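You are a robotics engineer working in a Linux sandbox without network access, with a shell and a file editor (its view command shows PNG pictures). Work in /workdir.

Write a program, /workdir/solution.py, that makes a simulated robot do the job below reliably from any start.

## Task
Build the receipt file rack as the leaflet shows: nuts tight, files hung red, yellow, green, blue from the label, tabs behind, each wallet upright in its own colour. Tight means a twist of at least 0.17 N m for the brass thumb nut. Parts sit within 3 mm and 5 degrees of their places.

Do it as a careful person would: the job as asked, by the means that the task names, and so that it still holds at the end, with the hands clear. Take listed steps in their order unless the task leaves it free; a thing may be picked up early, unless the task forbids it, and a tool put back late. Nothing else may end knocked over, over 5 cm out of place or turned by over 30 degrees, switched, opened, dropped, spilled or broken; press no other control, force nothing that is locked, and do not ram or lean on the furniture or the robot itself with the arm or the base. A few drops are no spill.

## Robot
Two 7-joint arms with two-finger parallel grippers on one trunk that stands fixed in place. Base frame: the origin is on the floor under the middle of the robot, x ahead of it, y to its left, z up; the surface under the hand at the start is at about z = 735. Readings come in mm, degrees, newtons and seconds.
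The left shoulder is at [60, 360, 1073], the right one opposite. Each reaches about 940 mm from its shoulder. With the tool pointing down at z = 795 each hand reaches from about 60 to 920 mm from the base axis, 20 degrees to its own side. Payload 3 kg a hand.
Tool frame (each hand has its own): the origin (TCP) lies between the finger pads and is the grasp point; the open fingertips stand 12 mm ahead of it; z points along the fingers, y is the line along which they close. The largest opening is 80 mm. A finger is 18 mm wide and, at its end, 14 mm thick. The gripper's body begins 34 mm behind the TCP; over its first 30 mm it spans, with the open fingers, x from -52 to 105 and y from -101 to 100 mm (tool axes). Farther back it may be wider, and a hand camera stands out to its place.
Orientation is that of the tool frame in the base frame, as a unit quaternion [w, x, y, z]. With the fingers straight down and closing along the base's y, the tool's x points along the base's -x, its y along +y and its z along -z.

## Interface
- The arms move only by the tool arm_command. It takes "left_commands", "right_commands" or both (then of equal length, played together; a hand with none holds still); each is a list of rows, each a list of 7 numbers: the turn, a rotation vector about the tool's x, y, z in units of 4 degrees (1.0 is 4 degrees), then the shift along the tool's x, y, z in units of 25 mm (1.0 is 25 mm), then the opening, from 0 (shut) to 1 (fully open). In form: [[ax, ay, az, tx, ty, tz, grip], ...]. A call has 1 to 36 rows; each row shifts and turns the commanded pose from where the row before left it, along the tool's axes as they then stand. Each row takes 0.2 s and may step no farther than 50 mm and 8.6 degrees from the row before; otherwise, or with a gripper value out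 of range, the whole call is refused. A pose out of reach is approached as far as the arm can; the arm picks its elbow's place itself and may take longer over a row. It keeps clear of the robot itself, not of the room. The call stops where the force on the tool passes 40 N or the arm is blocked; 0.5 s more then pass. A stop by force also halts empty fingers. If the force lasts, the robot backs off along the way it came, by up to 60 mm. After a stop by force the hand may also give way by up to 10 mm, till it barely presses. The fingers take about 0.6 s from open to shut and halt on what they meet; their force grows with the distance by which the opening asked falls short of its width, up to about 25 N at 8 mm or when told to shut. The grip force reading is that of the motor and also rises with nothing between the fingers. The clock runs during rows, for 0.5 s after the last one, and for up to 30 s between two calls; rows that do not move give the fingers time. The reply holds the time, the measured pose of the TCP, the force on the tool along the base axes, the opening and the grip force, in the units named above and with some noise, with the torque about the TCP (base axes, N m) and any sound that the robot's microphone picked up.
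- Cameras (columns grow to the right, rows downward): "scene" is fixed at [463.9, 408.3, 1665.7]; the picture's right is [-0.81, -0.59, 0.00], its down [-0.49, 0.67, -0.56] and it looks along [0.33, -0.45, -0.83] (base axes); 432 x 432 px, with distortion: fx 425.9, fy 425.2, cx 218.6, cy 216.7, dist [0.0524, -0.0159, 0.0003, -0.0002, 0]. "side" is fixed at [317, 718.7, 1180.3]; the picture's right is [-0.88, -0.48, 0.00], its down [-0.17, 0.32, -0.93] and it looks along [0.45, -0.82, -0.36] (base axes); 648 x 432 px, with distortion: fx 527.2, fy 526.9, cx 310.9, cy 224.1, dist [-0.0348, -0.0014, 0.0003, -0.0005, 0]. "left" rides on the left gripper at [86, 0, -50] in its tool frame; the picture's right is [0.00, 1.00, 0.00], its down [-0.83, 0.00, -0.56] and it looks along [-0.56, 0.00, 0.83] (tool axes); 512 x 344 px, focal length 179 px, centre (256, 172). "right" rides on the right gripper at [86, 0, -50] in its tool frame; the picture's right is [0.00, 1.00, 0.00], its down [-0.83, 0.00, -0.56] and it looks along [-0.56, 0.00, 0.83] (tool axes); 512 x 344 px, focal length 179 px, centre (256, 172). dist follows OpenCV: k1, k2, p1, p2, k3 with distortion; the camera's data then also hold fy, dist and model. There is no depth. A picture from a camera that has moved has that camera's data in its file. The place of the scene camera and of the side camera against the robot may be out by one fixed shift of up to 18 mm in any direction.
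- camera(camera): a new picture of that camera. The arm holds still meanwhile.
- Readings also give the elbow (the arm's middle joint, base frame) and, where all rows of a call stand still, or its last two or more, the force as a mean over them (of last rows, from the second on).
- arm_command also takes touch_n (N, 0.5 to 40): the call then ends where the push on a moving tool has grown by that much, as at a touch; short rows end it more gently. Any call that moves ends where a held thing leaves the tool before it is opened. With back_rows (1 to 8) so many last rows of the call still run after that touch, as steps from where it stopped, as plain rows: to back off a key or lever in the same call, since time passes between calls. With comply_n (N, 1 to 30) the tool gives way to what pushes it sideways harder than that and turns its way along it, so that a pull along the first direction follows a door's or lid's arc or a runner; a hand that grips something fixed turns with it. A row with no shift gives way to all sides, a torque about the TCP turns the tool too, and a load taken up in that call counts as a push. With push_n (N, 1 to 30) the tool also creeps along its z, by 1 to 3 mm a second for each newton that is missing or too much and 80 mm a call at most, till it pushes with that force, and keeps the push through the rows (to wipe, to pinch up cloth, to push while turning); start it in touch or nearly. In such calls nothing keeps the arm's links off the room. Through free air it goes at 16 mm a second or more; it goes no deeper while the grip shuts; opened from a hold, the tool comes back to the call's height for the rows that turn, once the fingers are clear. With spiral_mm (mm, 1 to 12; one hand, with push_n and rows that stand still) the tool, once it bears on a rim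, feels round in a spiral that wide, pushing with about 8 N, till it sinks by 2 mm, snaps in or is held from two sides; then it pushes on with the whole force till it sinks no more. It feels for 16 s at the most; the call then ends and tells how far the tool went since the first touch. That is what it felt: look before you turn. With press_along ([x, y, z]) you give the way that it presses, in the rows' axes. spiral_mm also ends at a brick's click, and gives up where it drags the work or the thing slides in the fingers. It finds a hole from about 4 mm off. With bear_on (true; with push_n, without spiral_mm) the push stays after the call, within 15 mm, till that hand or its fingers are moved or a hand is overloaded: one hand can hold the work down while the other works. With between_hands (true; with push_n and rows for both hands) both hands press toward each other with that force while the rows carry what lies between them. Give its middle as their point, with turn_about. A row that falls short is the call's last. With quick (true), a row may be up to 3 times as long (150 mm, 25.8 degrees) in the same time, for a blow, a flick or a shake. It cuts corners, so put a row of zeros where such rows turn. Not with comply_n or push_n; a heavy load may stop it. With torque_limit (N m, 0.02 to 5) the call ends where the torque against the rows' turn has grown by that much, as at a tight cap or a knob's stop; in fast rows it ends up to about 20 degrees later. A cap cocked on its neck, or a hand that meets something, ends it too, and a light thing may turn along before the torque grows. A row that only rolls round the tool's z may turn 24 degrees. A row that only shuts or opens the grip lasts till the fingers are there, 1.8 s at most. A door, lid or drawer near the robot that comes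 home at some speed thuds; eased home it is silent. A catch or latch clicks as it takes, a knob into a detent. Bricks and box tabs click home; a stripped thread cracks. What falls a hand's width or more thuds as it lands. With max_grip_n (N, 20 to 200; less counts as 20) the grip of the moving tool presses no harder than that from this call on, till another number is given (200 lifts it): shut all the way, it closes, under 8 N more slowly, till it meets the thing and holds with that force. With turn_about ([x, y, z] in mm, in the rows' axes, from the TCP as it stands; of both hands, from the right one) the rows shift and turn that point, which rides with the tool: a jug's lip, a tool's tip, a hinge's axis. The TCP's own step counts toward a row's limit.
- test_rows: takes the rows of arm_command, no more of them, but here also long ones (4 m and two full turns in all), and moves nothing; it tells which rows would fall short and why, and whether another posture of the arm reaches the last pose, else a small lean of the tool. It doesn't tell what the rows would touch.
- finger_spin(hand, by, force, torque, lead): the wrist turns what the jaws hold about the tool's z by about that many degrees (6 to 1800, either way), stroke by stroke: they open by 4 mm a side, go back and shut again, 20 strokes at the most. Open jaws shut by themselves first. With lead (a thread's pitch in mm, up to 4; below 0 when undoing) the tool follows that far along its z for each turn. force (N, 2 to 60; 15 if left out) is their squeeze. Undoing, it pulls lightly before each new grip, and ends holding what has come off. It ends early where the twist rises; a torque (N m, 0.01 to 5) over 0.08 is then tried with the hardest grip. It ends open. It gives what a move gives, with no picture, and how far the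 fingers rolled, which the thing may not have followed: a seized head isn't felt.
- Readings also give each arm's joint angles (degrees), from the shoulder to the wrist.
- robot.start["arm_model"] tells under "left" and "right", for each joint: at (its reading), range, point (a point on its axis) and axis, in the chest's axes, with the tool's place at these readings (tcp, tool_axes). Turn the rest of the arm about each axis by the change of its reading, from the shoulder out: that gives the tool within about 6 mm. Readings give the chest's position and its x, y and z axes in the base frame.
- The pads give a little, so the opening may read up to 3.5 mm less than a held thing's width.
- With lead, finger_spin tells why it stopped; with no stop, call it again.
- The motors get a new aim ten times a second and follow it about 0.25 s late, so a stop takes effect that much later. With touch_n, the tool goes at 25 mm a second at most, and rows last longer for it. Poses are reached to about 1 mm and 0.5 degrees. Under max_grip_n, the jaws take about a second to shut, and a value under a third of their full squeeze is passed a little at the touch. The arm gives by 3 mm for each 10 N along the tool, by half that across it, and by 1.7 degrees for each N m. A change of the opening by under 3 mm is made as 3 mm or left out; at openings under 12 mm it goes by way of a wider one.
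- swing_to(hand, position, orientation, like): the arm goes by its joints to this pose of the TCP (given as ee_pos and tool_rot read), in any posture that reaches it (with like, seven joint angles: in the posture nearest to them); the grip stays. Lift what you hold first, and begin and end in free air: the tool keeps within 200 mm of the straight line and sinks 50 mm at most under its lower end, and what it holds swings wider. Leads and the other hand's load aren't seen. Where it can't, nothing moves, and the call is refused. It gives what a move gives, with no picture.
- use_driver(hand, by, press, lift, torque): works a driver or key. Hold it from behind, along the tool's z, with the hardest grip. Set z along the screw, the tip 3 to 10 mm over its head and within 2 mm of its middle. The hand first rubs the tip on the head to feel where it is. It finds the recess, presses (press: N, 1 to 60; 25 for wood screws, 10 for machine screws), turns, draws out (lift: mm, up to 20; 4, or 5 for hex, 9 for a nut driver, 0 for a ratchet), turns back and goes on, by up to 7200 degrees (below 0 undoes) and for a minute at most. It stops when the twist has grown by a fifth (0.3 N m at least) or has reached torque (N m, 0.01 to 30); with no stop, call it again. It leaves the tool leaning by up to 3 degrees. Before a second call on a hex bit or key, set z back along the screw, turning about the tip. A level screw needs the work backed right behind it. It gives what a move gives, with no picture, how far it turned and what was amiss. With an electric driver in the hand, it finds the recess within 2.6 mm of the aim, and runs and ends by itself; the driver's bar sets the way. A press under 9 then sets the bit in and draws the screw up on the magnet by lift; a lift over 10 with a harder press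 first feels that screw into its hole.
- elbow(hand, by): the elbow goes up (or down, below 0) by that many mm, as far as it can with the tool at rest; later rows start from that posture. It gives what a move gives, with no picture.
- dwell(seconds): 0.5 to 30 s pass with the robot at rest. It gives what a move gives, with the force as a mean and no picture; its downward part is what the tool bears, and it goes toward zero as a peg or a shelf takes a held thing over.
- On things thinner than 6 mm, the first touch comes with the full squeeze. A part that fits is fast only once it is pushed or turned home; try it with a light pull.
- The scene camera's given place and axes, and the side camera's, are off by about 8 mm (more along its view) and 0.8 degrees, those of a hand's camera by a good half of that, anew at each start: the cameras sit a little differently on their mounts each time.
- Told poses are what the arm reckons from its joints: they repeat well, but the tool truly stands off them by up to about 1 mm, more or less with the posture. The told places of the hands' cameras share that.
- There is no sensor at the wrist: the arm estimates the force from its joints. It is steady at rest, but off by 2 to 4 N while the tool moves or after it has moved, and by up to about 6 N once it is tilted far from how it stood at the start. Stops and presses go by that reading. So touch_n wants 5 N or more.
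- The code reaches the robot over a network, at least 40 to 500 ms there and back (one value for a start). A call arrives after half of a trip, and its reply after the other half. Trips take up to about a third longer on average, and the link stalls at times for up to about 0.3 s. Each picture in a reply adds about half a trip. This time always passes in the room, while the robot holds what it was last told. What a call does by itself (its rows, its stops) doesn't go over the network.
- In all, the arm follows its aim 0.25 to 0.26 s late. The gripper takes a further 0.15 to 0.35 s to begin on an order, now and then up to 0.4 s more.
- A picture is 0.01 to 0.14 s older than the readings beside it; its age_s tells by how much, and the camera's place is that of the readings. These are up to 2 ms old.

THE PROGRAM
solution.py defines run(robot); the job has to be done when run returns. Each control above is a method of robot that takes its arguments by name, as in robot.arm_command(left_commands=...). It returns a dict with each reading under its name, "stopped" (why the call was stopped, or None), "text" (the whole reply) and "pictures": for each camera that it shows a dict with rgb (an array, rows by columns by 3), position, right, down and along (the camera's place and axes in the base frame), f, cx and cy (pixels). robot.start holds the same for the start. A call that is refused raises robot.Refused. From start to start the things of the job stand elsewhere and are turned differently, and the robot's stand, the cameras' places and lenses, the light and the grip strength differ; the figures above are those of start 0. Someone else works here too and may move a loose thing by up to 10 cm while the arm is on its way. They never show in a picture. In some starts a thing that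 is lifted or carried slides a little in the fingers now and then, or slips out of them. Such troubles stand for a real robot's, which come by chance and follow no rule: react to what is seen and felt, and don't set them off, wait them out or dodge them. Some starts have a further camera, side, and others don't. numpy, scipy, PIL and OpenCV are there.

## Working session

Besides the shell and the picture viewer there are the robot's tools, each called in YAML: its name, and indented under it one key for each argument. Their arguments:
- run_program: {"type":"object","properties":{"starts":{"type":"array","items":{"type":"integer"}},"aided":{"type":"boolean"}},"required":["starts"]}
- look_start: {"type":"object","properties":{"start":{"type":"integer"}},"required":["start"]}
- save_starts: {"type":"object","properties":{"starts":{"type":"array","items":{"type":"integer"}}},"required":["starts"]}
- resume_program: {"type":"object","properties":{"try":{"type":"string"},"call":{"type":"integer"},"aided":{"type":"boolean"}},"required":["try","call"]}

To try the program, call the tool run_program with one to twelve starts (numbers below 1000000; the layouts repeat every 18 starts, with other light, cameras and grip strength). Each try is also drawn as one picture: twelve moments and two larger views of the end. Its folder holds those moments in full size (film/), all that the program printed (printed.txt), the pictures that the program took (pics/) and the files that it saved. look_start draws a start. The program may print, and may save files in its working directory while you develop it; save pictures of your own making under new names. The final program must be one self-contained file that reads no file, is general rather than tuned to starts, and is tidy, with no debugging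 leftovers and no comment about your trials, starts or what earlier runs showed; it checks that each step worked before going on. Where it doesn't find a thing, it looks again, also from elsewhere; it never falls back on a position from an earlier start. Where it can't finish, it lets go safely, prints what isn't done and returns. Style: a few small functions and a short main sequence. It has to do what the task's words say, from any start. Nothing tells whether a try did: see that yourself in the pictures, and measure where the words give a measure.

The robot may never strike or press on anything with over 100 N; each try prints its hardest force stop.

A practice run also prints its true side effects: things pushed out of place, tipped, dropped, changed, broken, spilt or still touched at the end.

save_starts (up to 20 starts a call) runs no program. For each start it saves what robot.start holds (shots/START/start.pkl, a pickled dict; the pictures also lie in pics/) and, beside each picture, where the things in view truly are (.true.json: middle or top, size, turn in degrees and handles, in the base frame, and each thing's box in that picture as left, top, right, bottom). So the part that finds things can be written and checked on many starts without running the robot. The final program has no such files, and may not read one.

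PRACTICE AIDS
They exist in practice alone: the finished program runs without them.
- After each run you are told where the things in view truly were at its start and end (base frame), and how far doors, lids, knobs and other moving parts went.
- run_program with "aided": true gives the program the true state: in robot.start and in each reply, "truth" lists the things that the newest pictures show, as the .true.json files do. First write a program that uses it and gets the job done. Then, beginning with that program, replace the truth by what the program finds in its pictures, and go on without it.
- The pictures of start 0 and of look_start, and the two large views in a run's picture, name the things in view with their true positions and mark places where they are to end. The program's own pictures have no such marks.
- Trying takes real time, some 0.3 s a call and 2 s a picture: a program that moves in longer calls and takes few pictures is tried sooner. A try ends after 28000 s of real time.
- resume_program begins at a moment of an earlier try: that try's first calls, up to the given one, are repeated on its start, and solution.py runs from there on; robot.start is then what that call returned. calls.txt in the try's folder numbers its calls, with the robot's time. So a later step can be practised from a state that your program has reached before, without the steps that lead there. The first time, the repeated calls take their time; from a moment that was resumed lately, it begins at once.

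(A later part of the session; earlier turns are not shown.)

View /workdir/v/a.png

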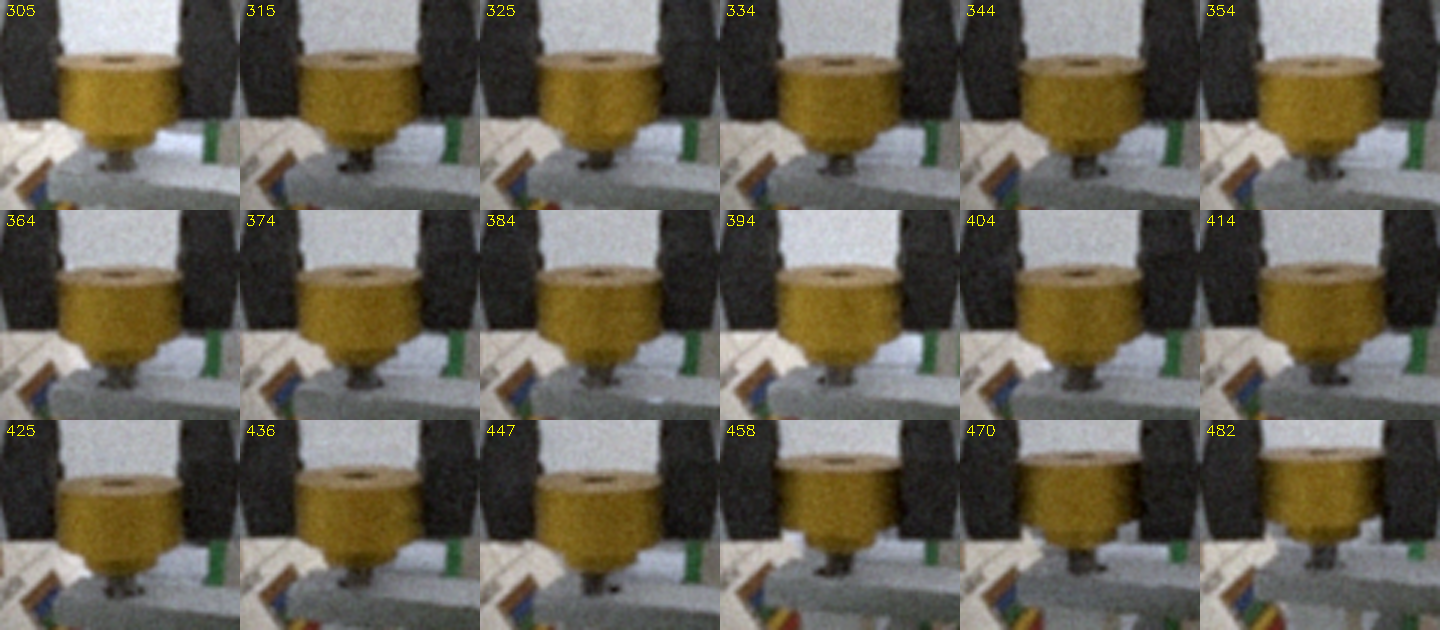

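```bash
cd /workdir && ls && wc -l src/*.py && cat src/00_head.py src/10_arm.py
```

```text
__pycache__
dev
pics
runs
shots
solution.py
src
start0
tools_truth.py
v
  101 src/00_head.py
  142 src/10_arm.py
  266 src/20_vision.py
   62 src/25_kit.py
  247 src/30_job.py
   77 src/40_weight.py
   55 src/50_posts.py
   47 src/55_rails.py
  140 src/60_nuts.py
   85 src/70_files.py
   41 src/80_wallets.py
  260 src/85_strays.py
   71 src/90_main.py
 1594 total
"""Builds the receipt file rack: weight, posts, rails, nuts, files, wallets.

Lengths are in mm and angles in degrees. Every part is found by fitting its edges to pictures of
the hand cameras, which are calibrated on the rack's base at the start.
"""
import cv2
import numpy as np
from scipy.spatial.transform import Rotation

X, Y, Z = np.eye(3)


class Trouble(Exception):
    """A step did not work."""


# ---------------------------------------------------------------- poses

def vec(*values):
    return np.array(values, float)


def unit(v):
    return v / np.maximum(np.linalg.norm(v, axis=-1, keepdims=True), 1e-9)


def pose(x=0., y=0., z=0., yaw=0., pitch=0., roll=0.):
    """A 4 x 4 pose. A positive pitch swings what hangs below it forward, a roll to the left."""
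    T = np.eye(4)
    T[:3, :3] = Rotation.from_euler("ZYX", [yaw, -pitch, roll], degrees=True).as_matrix()
    T[:3, 3] = x, y, z
    return T


DOWN = np.diag([-1., 1., -1., 1.])      # fingers down, hand camera toward the robot
inv = np.linalg.inv


def at(T):
    return T[:3, 3].copy()


def moved(T, shift):
    return pose(*shift) @ T


def apply(T, points):
    return np.asarray(points, float) @ T[:3, :3].T + T[:3, 3]


def turn_of(T):
    return Rotation.from_matrix(T[:3, :3]).as_rotvec(degrees=True)


def angle(A, B):
    return np.linalg.norm(turn_of(inv(A) @ B))


def tilt_of(T):
    return np.degrees(np.arccos(np.clip(T[2, 2], -1, 1)))


def yaw_of(T):
    return np.degrees(np.arctan2(-T[0, 1], T[1, 1]))


def about(point, turn):
    """The motion that turns things about a point by a rotation vector."""
    T = np.eye(4)
    T[:3, :3] = Rotation.from_rotvec(turn, degrees=True).as_matrix()
    return pose(*point) @ T @ pose(*-np.asarray(point))


def numbers(T):
    """The six numbers from which pose builds T."""
    return np.r_[at(T), Rotation.from_matrix(T[:3, :3]).as_euler("ZYX", degrees=True) * (1, -1, 1)]


def hand(*place):
    return pose(*place) @ DOWN


def blend(A, B, share):
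    """A tool pose on the way from A to B, on which the hand never turns its back to the robot."""
    if angle(A, B) < 45:
        return pose(*share * (at(B) - at(A))) @ about(at(A), share * turn_of(B @ inv(A))) @ A
    return hand(*(1 - share) * numbers(A @ DOWN) + share * numbers(B @ DOWN))


def raised(T, height):
    return moved(T, (0, 0, max(0, height - T[2, 3])))


def distance(A, B):
    return np.linalg.norm(at(A) - at(B))


def shifted_to(T, x, y):
    return moved(T, (x - T[0, 3], y - T[1, 3], 0))


# ---------------------------------------------------------------- arms

STRETCH = 719.          # shoulder to wrist, with the elbow straight


class Arm:
    """One arm with its gripper and hand camera."""

    def __init__(self, job, robot, name):
        self.job, self.robot, self.name, self.side = job, robot, name, 1 if name == "left" else -1
        self.shoulder = vec(*robot.start["chest position"]) + robot.start["arm_model"][name]["point"][0]
        self.mount, self.bias, self.white = np.zeros(6), np.zeros(3), np.ones(3)
        self.read(robot.start)
        self.aim, self.grip, self.holding = self.tool, min(self.width, 80.), False

    def read(self, reply):
        w, x, y, z = reply[self.name + "_tool_rot"]
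        self.tool = pose(*reply[self.name + "_ee_pos"] - self.bias)
        self.tool[:3, :3] = Rotation.from_quat([x, y, z, w]).as_matrix()
        self.width = reply[self.name + "_gripper_width"]
        self.force = vec(*reply[self.name + "_wrist_force"])
        self.torque = vec(*reply[self.name + "_ft_torque"])
        self.joints, self.elbow = reply[self.name + "_joint angles"], reply[self.name + "_elbow"]

    def slack(self, T):
        """By how much the wrist stays within the arm's stretch at this tool pose."""
        wrist = at(T) - 207 * T[:3, 2] - self.shoulder
        along = wrist @ T[:3, 2]
        return STRETCH - np.hypot(along, np.sqrt(wrist @ wrist - along ** 2) - 88)

    def rows(self, targets, step=40., turn=8.):
        """Rows that lead through the targets, in the whole tenths in which the arm takes them."""
        rows = []
        for target in targets:
            start = self.aim
            sweep = angle(start, target)
            if sweep >= 45:
                sweep = np.abs(numbers(target @ DOWN) - numbers(start @ DOWN))[3:].sum()
            count = np.ceil(max(1, distance(start, target) / step, sweep / turn))
            for share in np.arange(1, count + 1) / count:
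                change = inv(self.aim) @ blend(start, target, share)
                spin, shift = turn_of(change).round(1), at(change).round(1)
                rows.append([*(spin / 4).tolist(), *(shift / 25).tolist(), self.grip / 80])
                self.aim = self.aim @ pose(*shift) @ about((0, 0, 0), spin)
        return rows

    def follows(self, *targets):
        """Asks the robot whether the arm can go along a path."""
        aim, rows = self.aim, self.rows(targets, 300, 30)
        self.aim = aim
        text = self.robot.test_rows(**{self.name + "_commands": rows[:36]})["text"]
        note("test", len(rows), text[:300])  #dev
        return "short by" not in text

    def send(self, rows, **options):
        """Plays rows and tells whether they were stopped."""
        for first in range(0, len(rows), 36):
            reply = self.robot.arm_command(**{self.name + "_commands": rows[first:first + 36]}, **options)
            self.read(reply)
            short = "short by" in reply["text"]
            if reply["stopped"] or short:
                self.aim = self.tool
            if self.holding and self.width < max(self.holding - 1.5, self.holding / 2):
                self.part_with()
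                note("LOST", self.job.part.name, six(self.job.loose), self.width, "after", self.robot.last["time_s"] - self.since, at(self.tool) - self.whence)  #dev
                raise Trouble(f"the {self.job.part.name} slipped out of the fingers")
            if short:
                raise Trouble(f"the {self.name} arm cannot reach that far")
            if reply["stopped"]:
                return True
        return False

    def glide(self, *targets, step=40., turn=8.):
        """Commands a path. A turn of the hand swings the elbow out, so that is lifted when it nears the wall."""
        rows = self.rows(targets, step, turn)
        while rows:
            swings = np.cumsum([10 * np.linalg.norm(row[:3]) for row in rows])
            count = max(1, np.sum(swings < self.job.elbow_room(self)))
            if self.send(rows[:count]):
                raise Trouble(f"the {self.name} hand met something on its way")
            if self.job.elbow_room(self) < 40:
                self.read(self.robot.elbow(hand=self.name, by=150))
                note("elbow", self.elbow, self.joints, at(self.tool), self.robot.last["text"][-200:])  #dev
            rows = rows[count:]

    def move(self, *targets, step=40., turn=8., within=3.):
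        """Goes along a path that ends in free air, and makes up for what the hand is off at the end."""
        self.glide(*targets, step=step, turn=turn)
        error = inv(self.aim) @ self.tool
        if max(np.linalg.norm(at(error)), 2.5 * np.linalg.norm(turn_of(error))) > within:
            self.aim = self.tool
            self.glide(targets[-1])

    def swing(self, target, like=(0, -20, 0, 145, 0, 55, 0)):
        """Goes to a pose by the joints, and leaves them in a given posture."""
        x, y, z, w = Rotation.from_matrix(target[:3, :3]).as_quat().tolist()
        self.read(self.robot.swing_to(hand=self.name, position=(at(target) + self.bias).tolist(),
                                      orientation=[w, x, y, z], like=list(like)))
        self.aim = self.tool
        note("swing", self.name, at(self.tool) - at(target), angle(self.tool, target), self.joints)  #dev

    def feel(self, target, force=5., step=3.):
        """Moves slowly and tells whether the hand touched something."""
        start = self.aim
        touched = self.send(self.rows([target], step), touch_n=force)
        if touched:
            way = at(target) - at(start)
            self.aim = blend(start, target, (at(self.tool) - at(start)) @ way / (way @ way))
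        return touched

    def press(self, target, force, way=-Z, step=4., **options):
        """Moves while it pushes one way with a force."""
        along = (way @ self.aim[:3, :3]).tolist()
        self.send(self.rows(4 * [target], step), push_n=force, press_along=along, **options)
        self.aim = moved(self.aim, way * ((at(self.tool) - at(self.aim)) @ way))

    def part_with(self):
        """Notes where the held part leaves the fingers."""
        if self.holding:
            self.job.loose, self.holding = self.tool @ self.load, False

    def open(self, width):
        self.part_with()
        self.grip = float(width)
        self.send(self.rows([self.aim]))

    def shut(self, thickness, grip):
        """Takes hold of a part of about that thickness, with the hand at grip in the part's frame."""
        self.open(0)
        if not max(thickness - 4, .3) < self.width < thickness + 2.5:
            raise Trouble(f"the grip closed to {self.width} mm on a part of {thickness} mm")
        self.holding, self.load = self.width, inv(grip)
        self.since, self.whence = self.robot.last["time_s"], at(self.tool)  #dev

    def look(self):
        self.send(self.rows([self.aim]))
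        picture = self.robot.camera(camera=self.name)["pictures"][self.name]
        picture["position"] = picture["position"] - self.bias
        self.view = View(picture, self.mount, self.white, self.tool, self.width)
        return self.view
```

```bash
cd /workdir && cat src/20_vision.py src/25_kit.py
```

```text
# ---------------------------------------------------------------- pictures

# A tone is the way in which the colour changes when an edge is crossed into a part.
BRIGHT = vec(1, 1, 1) / 3
DARK = -BRIGHT
WARM = vec(.7, 0, -.7)
PAPER = vec(0, .5, .5)
COOL = vec(-.3, 0, 1)
ANY = vec(0, 0, 0)

FIX = (0, 1)            # a range that is not searched

# Hue, its spread, and the range of saturation of each material.
COLOURS = {"wood": (29, 9, .35, .85), "granite": (40, 14, .15, .42), "brass": (43, 8, .5, 1.),
           "red": (2, 14, .4, 1.), "yellow": (45, 9, .5, 1.), "green": (131, 30, .25, 1.),
           "blue": (218, 22, .35, 1.)}


def sample(image, pixels):
    pixels = np.clip(pixels, -9, 999).astype(np.float32)
    return cv2.remap(image, pixels[..., 0], pixels[..., 1], cv2.INTER_CUBIC, borderMode=cv2.BORDER_REPLICATE)


class View:
    """A picture of a hand camera, with the camera's corrected place."""

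    def __init__(self, picture, mount, white, tool, opening):
        self.rgb = (picture["rgb"] / white).astype(np.float32)
        self.focal, self.centre = picture["f"], vec(picture["cx"], picture["cy"]) - .5
        self.told = np.eye(4)
        self.told[:3] = np.column_stack([picture[k] for k in ("right", "down", "along", "position")])
        self.tool, self.opening, self.blocks = tool, opening, []
        self.remount(mount)

    def remount(self, mount):
        self.camera = self.told @ pose(*mount)
        self.eye = at(self.camera)

    def project(self, points):
        local = (points - self.eye) @ self.camera[:3, :3]
        return self.centre + self.focal * local[..., :2] / np.maximum(local[..., 2:], 1.)

    def pick(self, image, points):
        """The values of an image where the points appear."""
        pixels = np.clip(np.rint(self.project(points)), 0, vec(*image.shape[::-1]) - 1).astype(int)
        return image[pixels[..., 1], pixels[..., 0]]

    def shows(self, points):
        """Which points lie within the picture and are not behind a finger or a known part."""
        pixels = self.project(points)
        seen = np.all((pixels > 2) & (pixels < vec(*self.rgb.shape[1::-1]) - 3), axis=-1)
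        eye, ends = apply(inv(self.tool), self.eye), apply(inv(self.tool), points)
        for x in (-9, 0, 9):
            share = (eye[0] - x) / np.maximum(eye[0] - ends[..., 0], 1e-6)
            cut = eye + share[..., None] * (ends - eye)
            side = np.abs(cut[..., 1]) - self.opening / 2 - np.clip(-.5 * (cut[..., 2] + 8), 0, 12)
            seen &= ~((share < 1) & (cut[..., 2] < 13.5) & (side > -1.5) & (side < 17))
        for shape, T in self.blocks:
            eye, ends = apply(inv(T), self.eye), apply(inv(T), points)
            low, high = ((bound - eye) / (ends - eye + 1e-9)
                         for bound in (shape.min((0, 1)) - 1.5, shape.max((0, 1)) + 1.5))
            enter, leave = np.minimum(low, high).max(-1), np.maximum(low, high).min(-1)
            seen &= (enter > leave) | (enter > 1) | (leave < 0)
        return seen

    def likeness(self, colour):
        """For each pixel, from 0 to 1, how much it looks like a material; a half behind the fingers."""
        h, s, v = cv2.split(cv2.cvtColor(cv2.GaussianBlur(self.rgb, (0, 0), .7), cv2.COLOR_RGB2HSV))
        if colour in ("metal", "bright metal"):
            ground = cv2.morphologyEx(cv2.GaussianBlur(v, (0, 0), 1), cv2.MORPH_OPEN, np.ones((31, 31)))
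            if colour == "bright metal":
                mat = vec(750, 0, MAT) + grid((160, 6), (500, 6), FIX)
                ground = np.maximum(ground, 1.1 * np.median(self.pick(v, mat)[self.shows(mat) & (self.pick(s, mat) < .2)]))
            like = np.clip((v / (ground + 1) - 1.1) / .2, 0, 1) * np.clip((.22 - s) / .08, 0, 1)
        else:
            hue, spread, low, high = COLOURS[colour]
            like = (np.clip(3 - 2.5 * np.abs((h - hue + 180) % 360 - 180) / spread, 0, 1)
                    * np.clip((s - low) / .1 + .5, 0, 1) * np.clip((high - s) / .1 + 1, 0, 1)
                    * np.clip(v / 6 - 1, 0, 1))
            like = np.maximum(like, (v < 16) * cv2.dilate(cv2.blur(like, (3, 3)), np.ones((31, 31))))
        pixels = np.dstack(np.meshgrid(np.arange(h.shape[1]), np.arange(h.shape[0])))
        rays = np.dstack([(pixels - self.centre) / self.focal, np.ones_like(h)])
        return np.where(self.shows(apply(self.camera, 900 * rays)), like, .5).astype(np.float32)

    def sharpness(self):
        """For each pixel, from 0 to 1, how much of an edge it lies on."""
        rise = cv2.morphologyEx(cv2.GaussianBlur(self.rgb, (0, 0), .6), cv2.MORPH_GRADIENT, np.ones((3, 3)))
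        return 1 - 30 / (np.linalg.norm(rise, axis=2) + 30)

    def grey(self, points):
        """The camera's colour cast, from points that mostly lie on grey surfaces."""
        colours = sample(self.rgb, self.project(points)[None])[0][self.shows(points)] + 1
        colours /= colours.mean(1, keepdims=True)
        cast = np.median(colours, 0)
        for radius in (.2, .12, .07):
            cast = colours[np.linalg.norm(colours - cast, axis=1) < radius].mean(0)
        return cast


def line(a, b, inward, tone, count=6, trim=.12):
    """Edge samples from a to b. Each row holds a point, its tangent, the way inward and the tone."""
    a, b = vec(*a), vec(*b)
    points = a + np.linspace(trim, 1 - trim, count)[:, None] * (b - a)
    return np.hstack([points, np.tile(np.r_[unit(b - a), inward, tone], (count, 1))])


def rectangle(centre, half_x, half_y, tone, count=6, trim=.12):
    corners = [vec(*centre) + (i * half_x, j * half_y, 0) for i, j in ((1, 1), (-1, 1), (-1, -1), (1, -1))]
    return np.vstack([line(a, b, np.cross(Z, unit(b - a)), tone, count, trim)
                      for a, b in zip(corners, corners[1:] + corners[:1])])


def circle(centre, radius, tone, count=12):
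    angles = (np.arange(count) + .5) * 2 * np.pi / count
    out = np.column_stack([np.cos(angles), np.sin(angles), 0 * angles])
    return np.hstack([centre + radius * out, np.cross(Z, out), -out, np.tile(tone, (count, 1))])


def placed(edges, T):
    turn = T[:3, :3].T
    return np.hstack([apply(T, edges[:, :3]), edges[:, 3:6] @ turn, edges[:, 6:9] @ turn, edges[:, 9:]])


def contrast(change, tones):
    return np.where(tones.any(-1), np.sum(change * tones, -1), np.linalg.norm(change, axis=-1) / 2)


def find_edges(view, edges, span, faint=4.):
    """Searches across each edge sample: the normals, the places along them, and which were found."""
    points, tones = edges[:, :3], edges[:, 9:]
    pixels = view.project(points)
    along = unit(view.project(points + edges[:, 3:6]) - pixels)
    normal = along[:, ::-1] * (1, -1)
    normal *= np.sign(np.sum(normal * (view.project(points + edges[:, 6:9]) - pixels), 1))[:, None]
    steps = np.arange(-span - 1.5, span + 1.6, .5)
    colours = sum(sample(view.rgb, (pixels + k * along)[:, None] + steps[:, None] * normal[:, None])
                  for k in (-1, 0, 1)) / 3
    rise = contrast(colours[:, 4:] - colours[:, :-4], tones[:, None])
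    best, rows = np.argmax(rise[:, 1:-1], 1) + 1, np.arange(len(edges))
    before, peak, after = (rise[rows, best + k] for k in (-1, 0, 1))
    found = (peak > faint) & (peak >= before) & (peak >= after) & view.shows(points)
    offset = steps[2 + best] + .25 * (before - after) / np.minimum(before - 2 * peak + after, -1e-6)
    return normal, np.sum(normal * pixels, 1) + offset, found


def fit(views, model, doubt, spans=(5, 3, 2)):
    """Fits the numbers x of model(x, view) -> edges, which lie within about doubt of zero.

    Returns x and the share of the visible edge samples that the pictures bear out.
    """
    x, doubt = np.zeros(len(doubt)), vec(*doubt)
    for span in spans:
        marks = [find_edges(view, model(x, view), span) for view in views]

        def misses(x):
            pixels = [view.project(model(x, view)[:, :3]) for view in views]
            return np.concatenate([(np.sum(normal * p, 1) - place)[found]
                                   for p, (normal, place, found) in zip(pixels, marks)])

        miss = misses(x)
        slope = np.column_stack([(misses(x + d) - miss) / .02 for d in .02 * np.eye(len(x))])
        step = np.zeros(len(x))
        for scale in span * vec(1, .5, .3, .2, .2, .2):
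            weighted = slope.T / (1 + ((miss + slope @ step) / scale) ** 2) ** 2
            step = -np.linalg.solve(weighted @ slope + np.diag(.25 / doubt ** 2),
                                    weighted @ miss + .25 * x / doubt ** 2)
        x = x + step
    visible = sum(view.shows(model(x, view)[:, :3]).sum() for view in views)
    return x, np.sum(np.abs(misses(x)) < .8) / max(visible, 12)


def prism(footprint, height):
    """The top and the bottom corners of a part whose origin is the middle of its top."""
    return np.array([[(x, y, z) for x, y in footprint] for z in (0, -height)], float)


def box(length, width, height):
    return prism([(i * length / 2, j * width / 2) for i, j in ((1, 1), (-1, 1), (-1, -1), (1, -1))], height)


def block(xs, ys, zs):
    """A box between two bounds along each axis."""
    return box(np.ptp(xs), np.ptp(ys), np.ptp(zs)) + (np.mean(xs), np.mean(ys), max(zs))


def ridges(shape):
    """Samples along all edges of a prism: point, tangent, and the normals of the two faces that meet."""
    (top, bottom), samples = shape, []
    sides = unit(np.cross(np.roll(top, -1, 0) - top, Z))
    for i in range(len(top)):
        for a, b, face in ((top[i - 1], top[i], Z), (bottom[i - 1], bottom[i], -Z), (top[i], bottom[i], sides[i])):
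            samples.append(line(a, b, sides[i - 1], face, int(np.clip(np.linalg.norm(b - a) / 4, 2, 20)), .06))
    return np.vstack(samples)


def bounding(ridge, eye):
    """Which samples of a prism's edges lie on its outline, from each place of the eye in the prism's frame."""
    first, second = (eye @ face.T > np.sum(ridge[:, :3] * face, 1) for face in (ridge[:, 6:9], ridge[:, 9:]))
    return first != second


def outline(shape, T, view):
    """The edges that bound a prism in a view, in the prism's own frame."""
    ridge = ridges(shape)
    ridge = ridge[bounding(ridge, apply(inv(T), view.eye))]
    return np.hstack([ridge[:, :6], -ridge[:, 6:9] - ridge[:, 9:], 0 * ridge[:, :3]])


def grid(*ranges):
    """All combinations of values from -half to half, for each (half, step)."""
    values = [np.arange(-(half // step), half // step + 1) * step for half, step in ranges]
    return np.stack(np.meshgrid(*values, indexing="ij"), -1).reshape(-1, len(ranges))


def poses(rows):
    """Many poses at once, from rows of the six numbers that pose takes."""
    T = np.tile(np.eye(4), (len(rows), 1, 1))
    T[:, :3, :3] = Rotation.from_euler("ZYX", rows[:, 3:] * (1, -1, 1), degrees=True).as_matrix()
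    T[:, :3, 3] = rows[:, :3]
    return T


def spread(T, points):
    """The points of a part in each of many poses."""
    return points @ T[:, :3, :3].transpose(0, 2, 1) + T[:, None, :3, 3]


def support(view, edges, T):
    """For each of many poses, from 0 to 1, how well the picture shows edges where a part's would lie."""
    middle, ahead, inside = (view.project(spread(T, edges[:, :3] + d)) for d in (0, edges[:, 3:6], edges[:, 6:9]))
    normal = unit(ahead - middle)[..., ::-1] * (1, -1)
    normal *= np.sign(np.sum(normal * (inside - middle), -1, keepdims=True))
    rise = contrast(sample(view.rgb, middle + normal) - sample(view.rgb, middle - normal), edges[:, 9:]).clip(0)
    return (rise / (rise + 13)).mean(1)


def fill(view, like, shape, T, margin, thinning=1):
    """For each of many poses, how full of its colour a prism is, and by how much fuller than its surroundings."""
    ridge = ridges(shape)[::thinning]
    outward = np.clip(ridge[:, 6:9] + ridge[:, 9:], -1, 1)
    inner = ridge[:, :3] - outward * np.minimum(margin, .35 * np.ptp(shape, axis=(0, 1)))
    full = view.pick(like, spread(T, inner)).mean(1)
    rim = bounding(ridge, np.einsum("nji,nj->ni", T[:, :3, :3], view.eye - T[:, :3, 3]))
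    return full, full - np.average(view.pick(like, spread(T, ridge[:, :3] + outward * margin)), 1, rim + 1e-6)


def search(view, part, guess, ranges, pivot=np.eye(4)):
    """The pose near a guess at which a part best fills a patch of its colour and meets edges, and how full it is.

    The ranges are (half width, step) for x, y, z, yaw and pitch, in the part's frame.
    """
    like = view.likeness(part.colour)
    for _ in range(3):
        T, step = guess @ pivot @ poses(grid(*ranges, FIX)) @ inv(pivot), min(ranges[0][1], ranges[1][1])
        if len(T) > 3000:
            T = T[np.argsort(-fill(view, like, part.shape, T, max(1.5, step), 11)[0])[:max(3000, len(T) // 20)]]
        full, score = fill(view, like, part.shape, T, max(1.5, step))
        if step <= 1:
            edges = part.edges(guess, view)
            edges = edges[view.shows(apply(guess, edges[:, :3]))]
            score = score * (part.colour != "metal") + 2 * support(view, edges, T)
        guess = T[np.argmax(score)]
        ranges = [(min(half, step), step / 2) for half, step in ranges]
    return guess, full[np.argmax(score)]


# ---------------------------------------------------------------- the kit

class Part:
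    """A kind of part. Its origin is the middle of its top; the fingers close along its y.

    It is known in pictures by its colour and outline, or by the given edges. Its play is how far
    it is looked for in the fingers: along its x, along its z and in pitch. Its bulk includes what
    stands out from its shape.
    """

    def __init__(self, name, colour, shape, *marks, outlined=True, play=(4, 12, 12), bulk=None):
        self.name, self.colour, self.shape, self.marks, self.play = name, colour, shape, marks, play
        self.outlined, self.bulk = outlined, shape if bulk is None else bulk
        self.thickness, self.middle = np.ptp(shape[..., 1]), pose(*shape.mean((0, 1)))

    def edges(self, T, view):
        return np.vstack([*self.marks, *[outline(self.shape, T, view)] * self.outlined])


MAT = 744.              # height of the mat on which the kit lies

# Places on the base, from the middle of its top; its label is toward -x.
SOCKETS = FAR_LEFT, NEAR_LEFT, FAR_RIGHT, NEAR_RIGHT = [vec(i * 82, j * 106, 0) for j in (1, -1) for i in (1, -1)]
POCKET = vec(30, 0, 0)
PLACES = {"blue": 51., "green": 17., "yellow": -17., "red": -51.}       # of the files along the rails
POST_TOP = 136.                 # of a fitted post's square part
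RAIL_TOP = POST_TOP + 6
NUT_TOP = RAIL_TOP + 14         # of a tight nut
FILE_TOP = RAIL_TOP + 7         # of a hung file's walls
WALLET_TOP = FILE_TOP + 15      # of a wallet that stands in its file
LABEL = block((-101, -73), (-41, 41), (-20, 0))
BASE_EDGES = np.vstack([np.delete(rectangle((0, 0, 0), 100, 125, WARM, 12, .05), np.s_[12:24], 0),
                        *(rectangle(socket, 6.2, 6.2, (DARK - WARM) / 2, 3, .25) for socket in SOCKETS),
                        rectangle(POCKET, 25.7, 65.7, DARK, 8), rectangle((-84, 0, 0), 10.4, 40.4, PAPER)])

BASE = Part("base", "wood", box(200, 250, 22))
WEIGHT = Part("weight", "granite", box(130, 50, 30))
POST = Part("post", "metal", box(12, 12, 152),
            *(line((-6, y, 0), (-6, y, -140), -Y * y, ANY, 12, .01) for y in (-6, 6)),
            *(line((0, y, 3), (0, y, 12), -Y * y, DARK, 4) for y in (-2.8, 2.8)),
            line((-5, -2, 0), (-5, 2, 0), -Z, BRIGHT, 8), line((-6, -4, -152), (-6, 4, -152), Z, COOL, 8),
            outlined=False, play=(2, 24, 14), bulk=block((-6, 6), (-6, 6), (-152, 13)))
RAIL = Part("rail", "metal", box(188, 14, 6), rectangle((0, 0, 0), 94, 7, ANY, 10, .06),
            *(circle((x, 0, 0), 3.9, DARK) for x in (-82, 82)), outlined=False, play=(7, 8, 4))
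NUT = Part("nut", "brass", prism(circle(0, 11, ANY, 24)[:, :2], 10.5),
           circle(0, 11, ANY, 24), circle(-10.5 * Z, 11, ANY, 24)[[7, 8, 9, 14, 15, 16]],
           circle(-14 * Z, 6.5, ANY, 16)[5:11], *(line((-1, y, 0), (-1, y, -10), -Y * y, ANY, 4) for y in (-11, 11)),
           outlined=False, play=(.4, 8, .9), bulk=box(20, 20, 14))
FILES = {colour: Part(colour + " file", colour, box(184, 30, 125), line((-90, -12, -20), (-90, 12, -20), -X, BRIGHT, 12),
                      bulk=block((-118.5, 118.5), (-15, 15), (-125, 22))) for colour in PLACES}
WALLETS = {colour: Part(colour + " wallet", colour, box(164, 11, 136), line((-82, -4, 0), (-82, 4, 0), -Z, ANY, 8),
                        line((-82, -4, -136), (-82, 4, -136), Z, ANY, 12), play=(4, 20, 16)) for colour in PLACES}

# What stands fixed round the kit, from the middle of the base's top as it lies at first.
TABLE_FRONT = block((-262, -217), (-600, 600), (-120, -31))
LEAFLET = block((135, 330), (-330, 330), (-31, 300))
FURNITURE = [TABLE_FRONT, LEAFLET, block((-217, 500), (-600, 600), (-120, -31)),
             block((-215, 130), (-440, 470), (-31, -22)), block((-500, 500), (-700, -625), (-120, 700)),
             *(block((-212, -129), (y - 5, y + 5), (-22, -14)) for y in (-48, 48)),         # the rails' rests
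             *(block((x - 13, x + 13), (-195, -169), (-22, -10)) for x in (-80, -25, 30, 85))]      # the posts' holders
```

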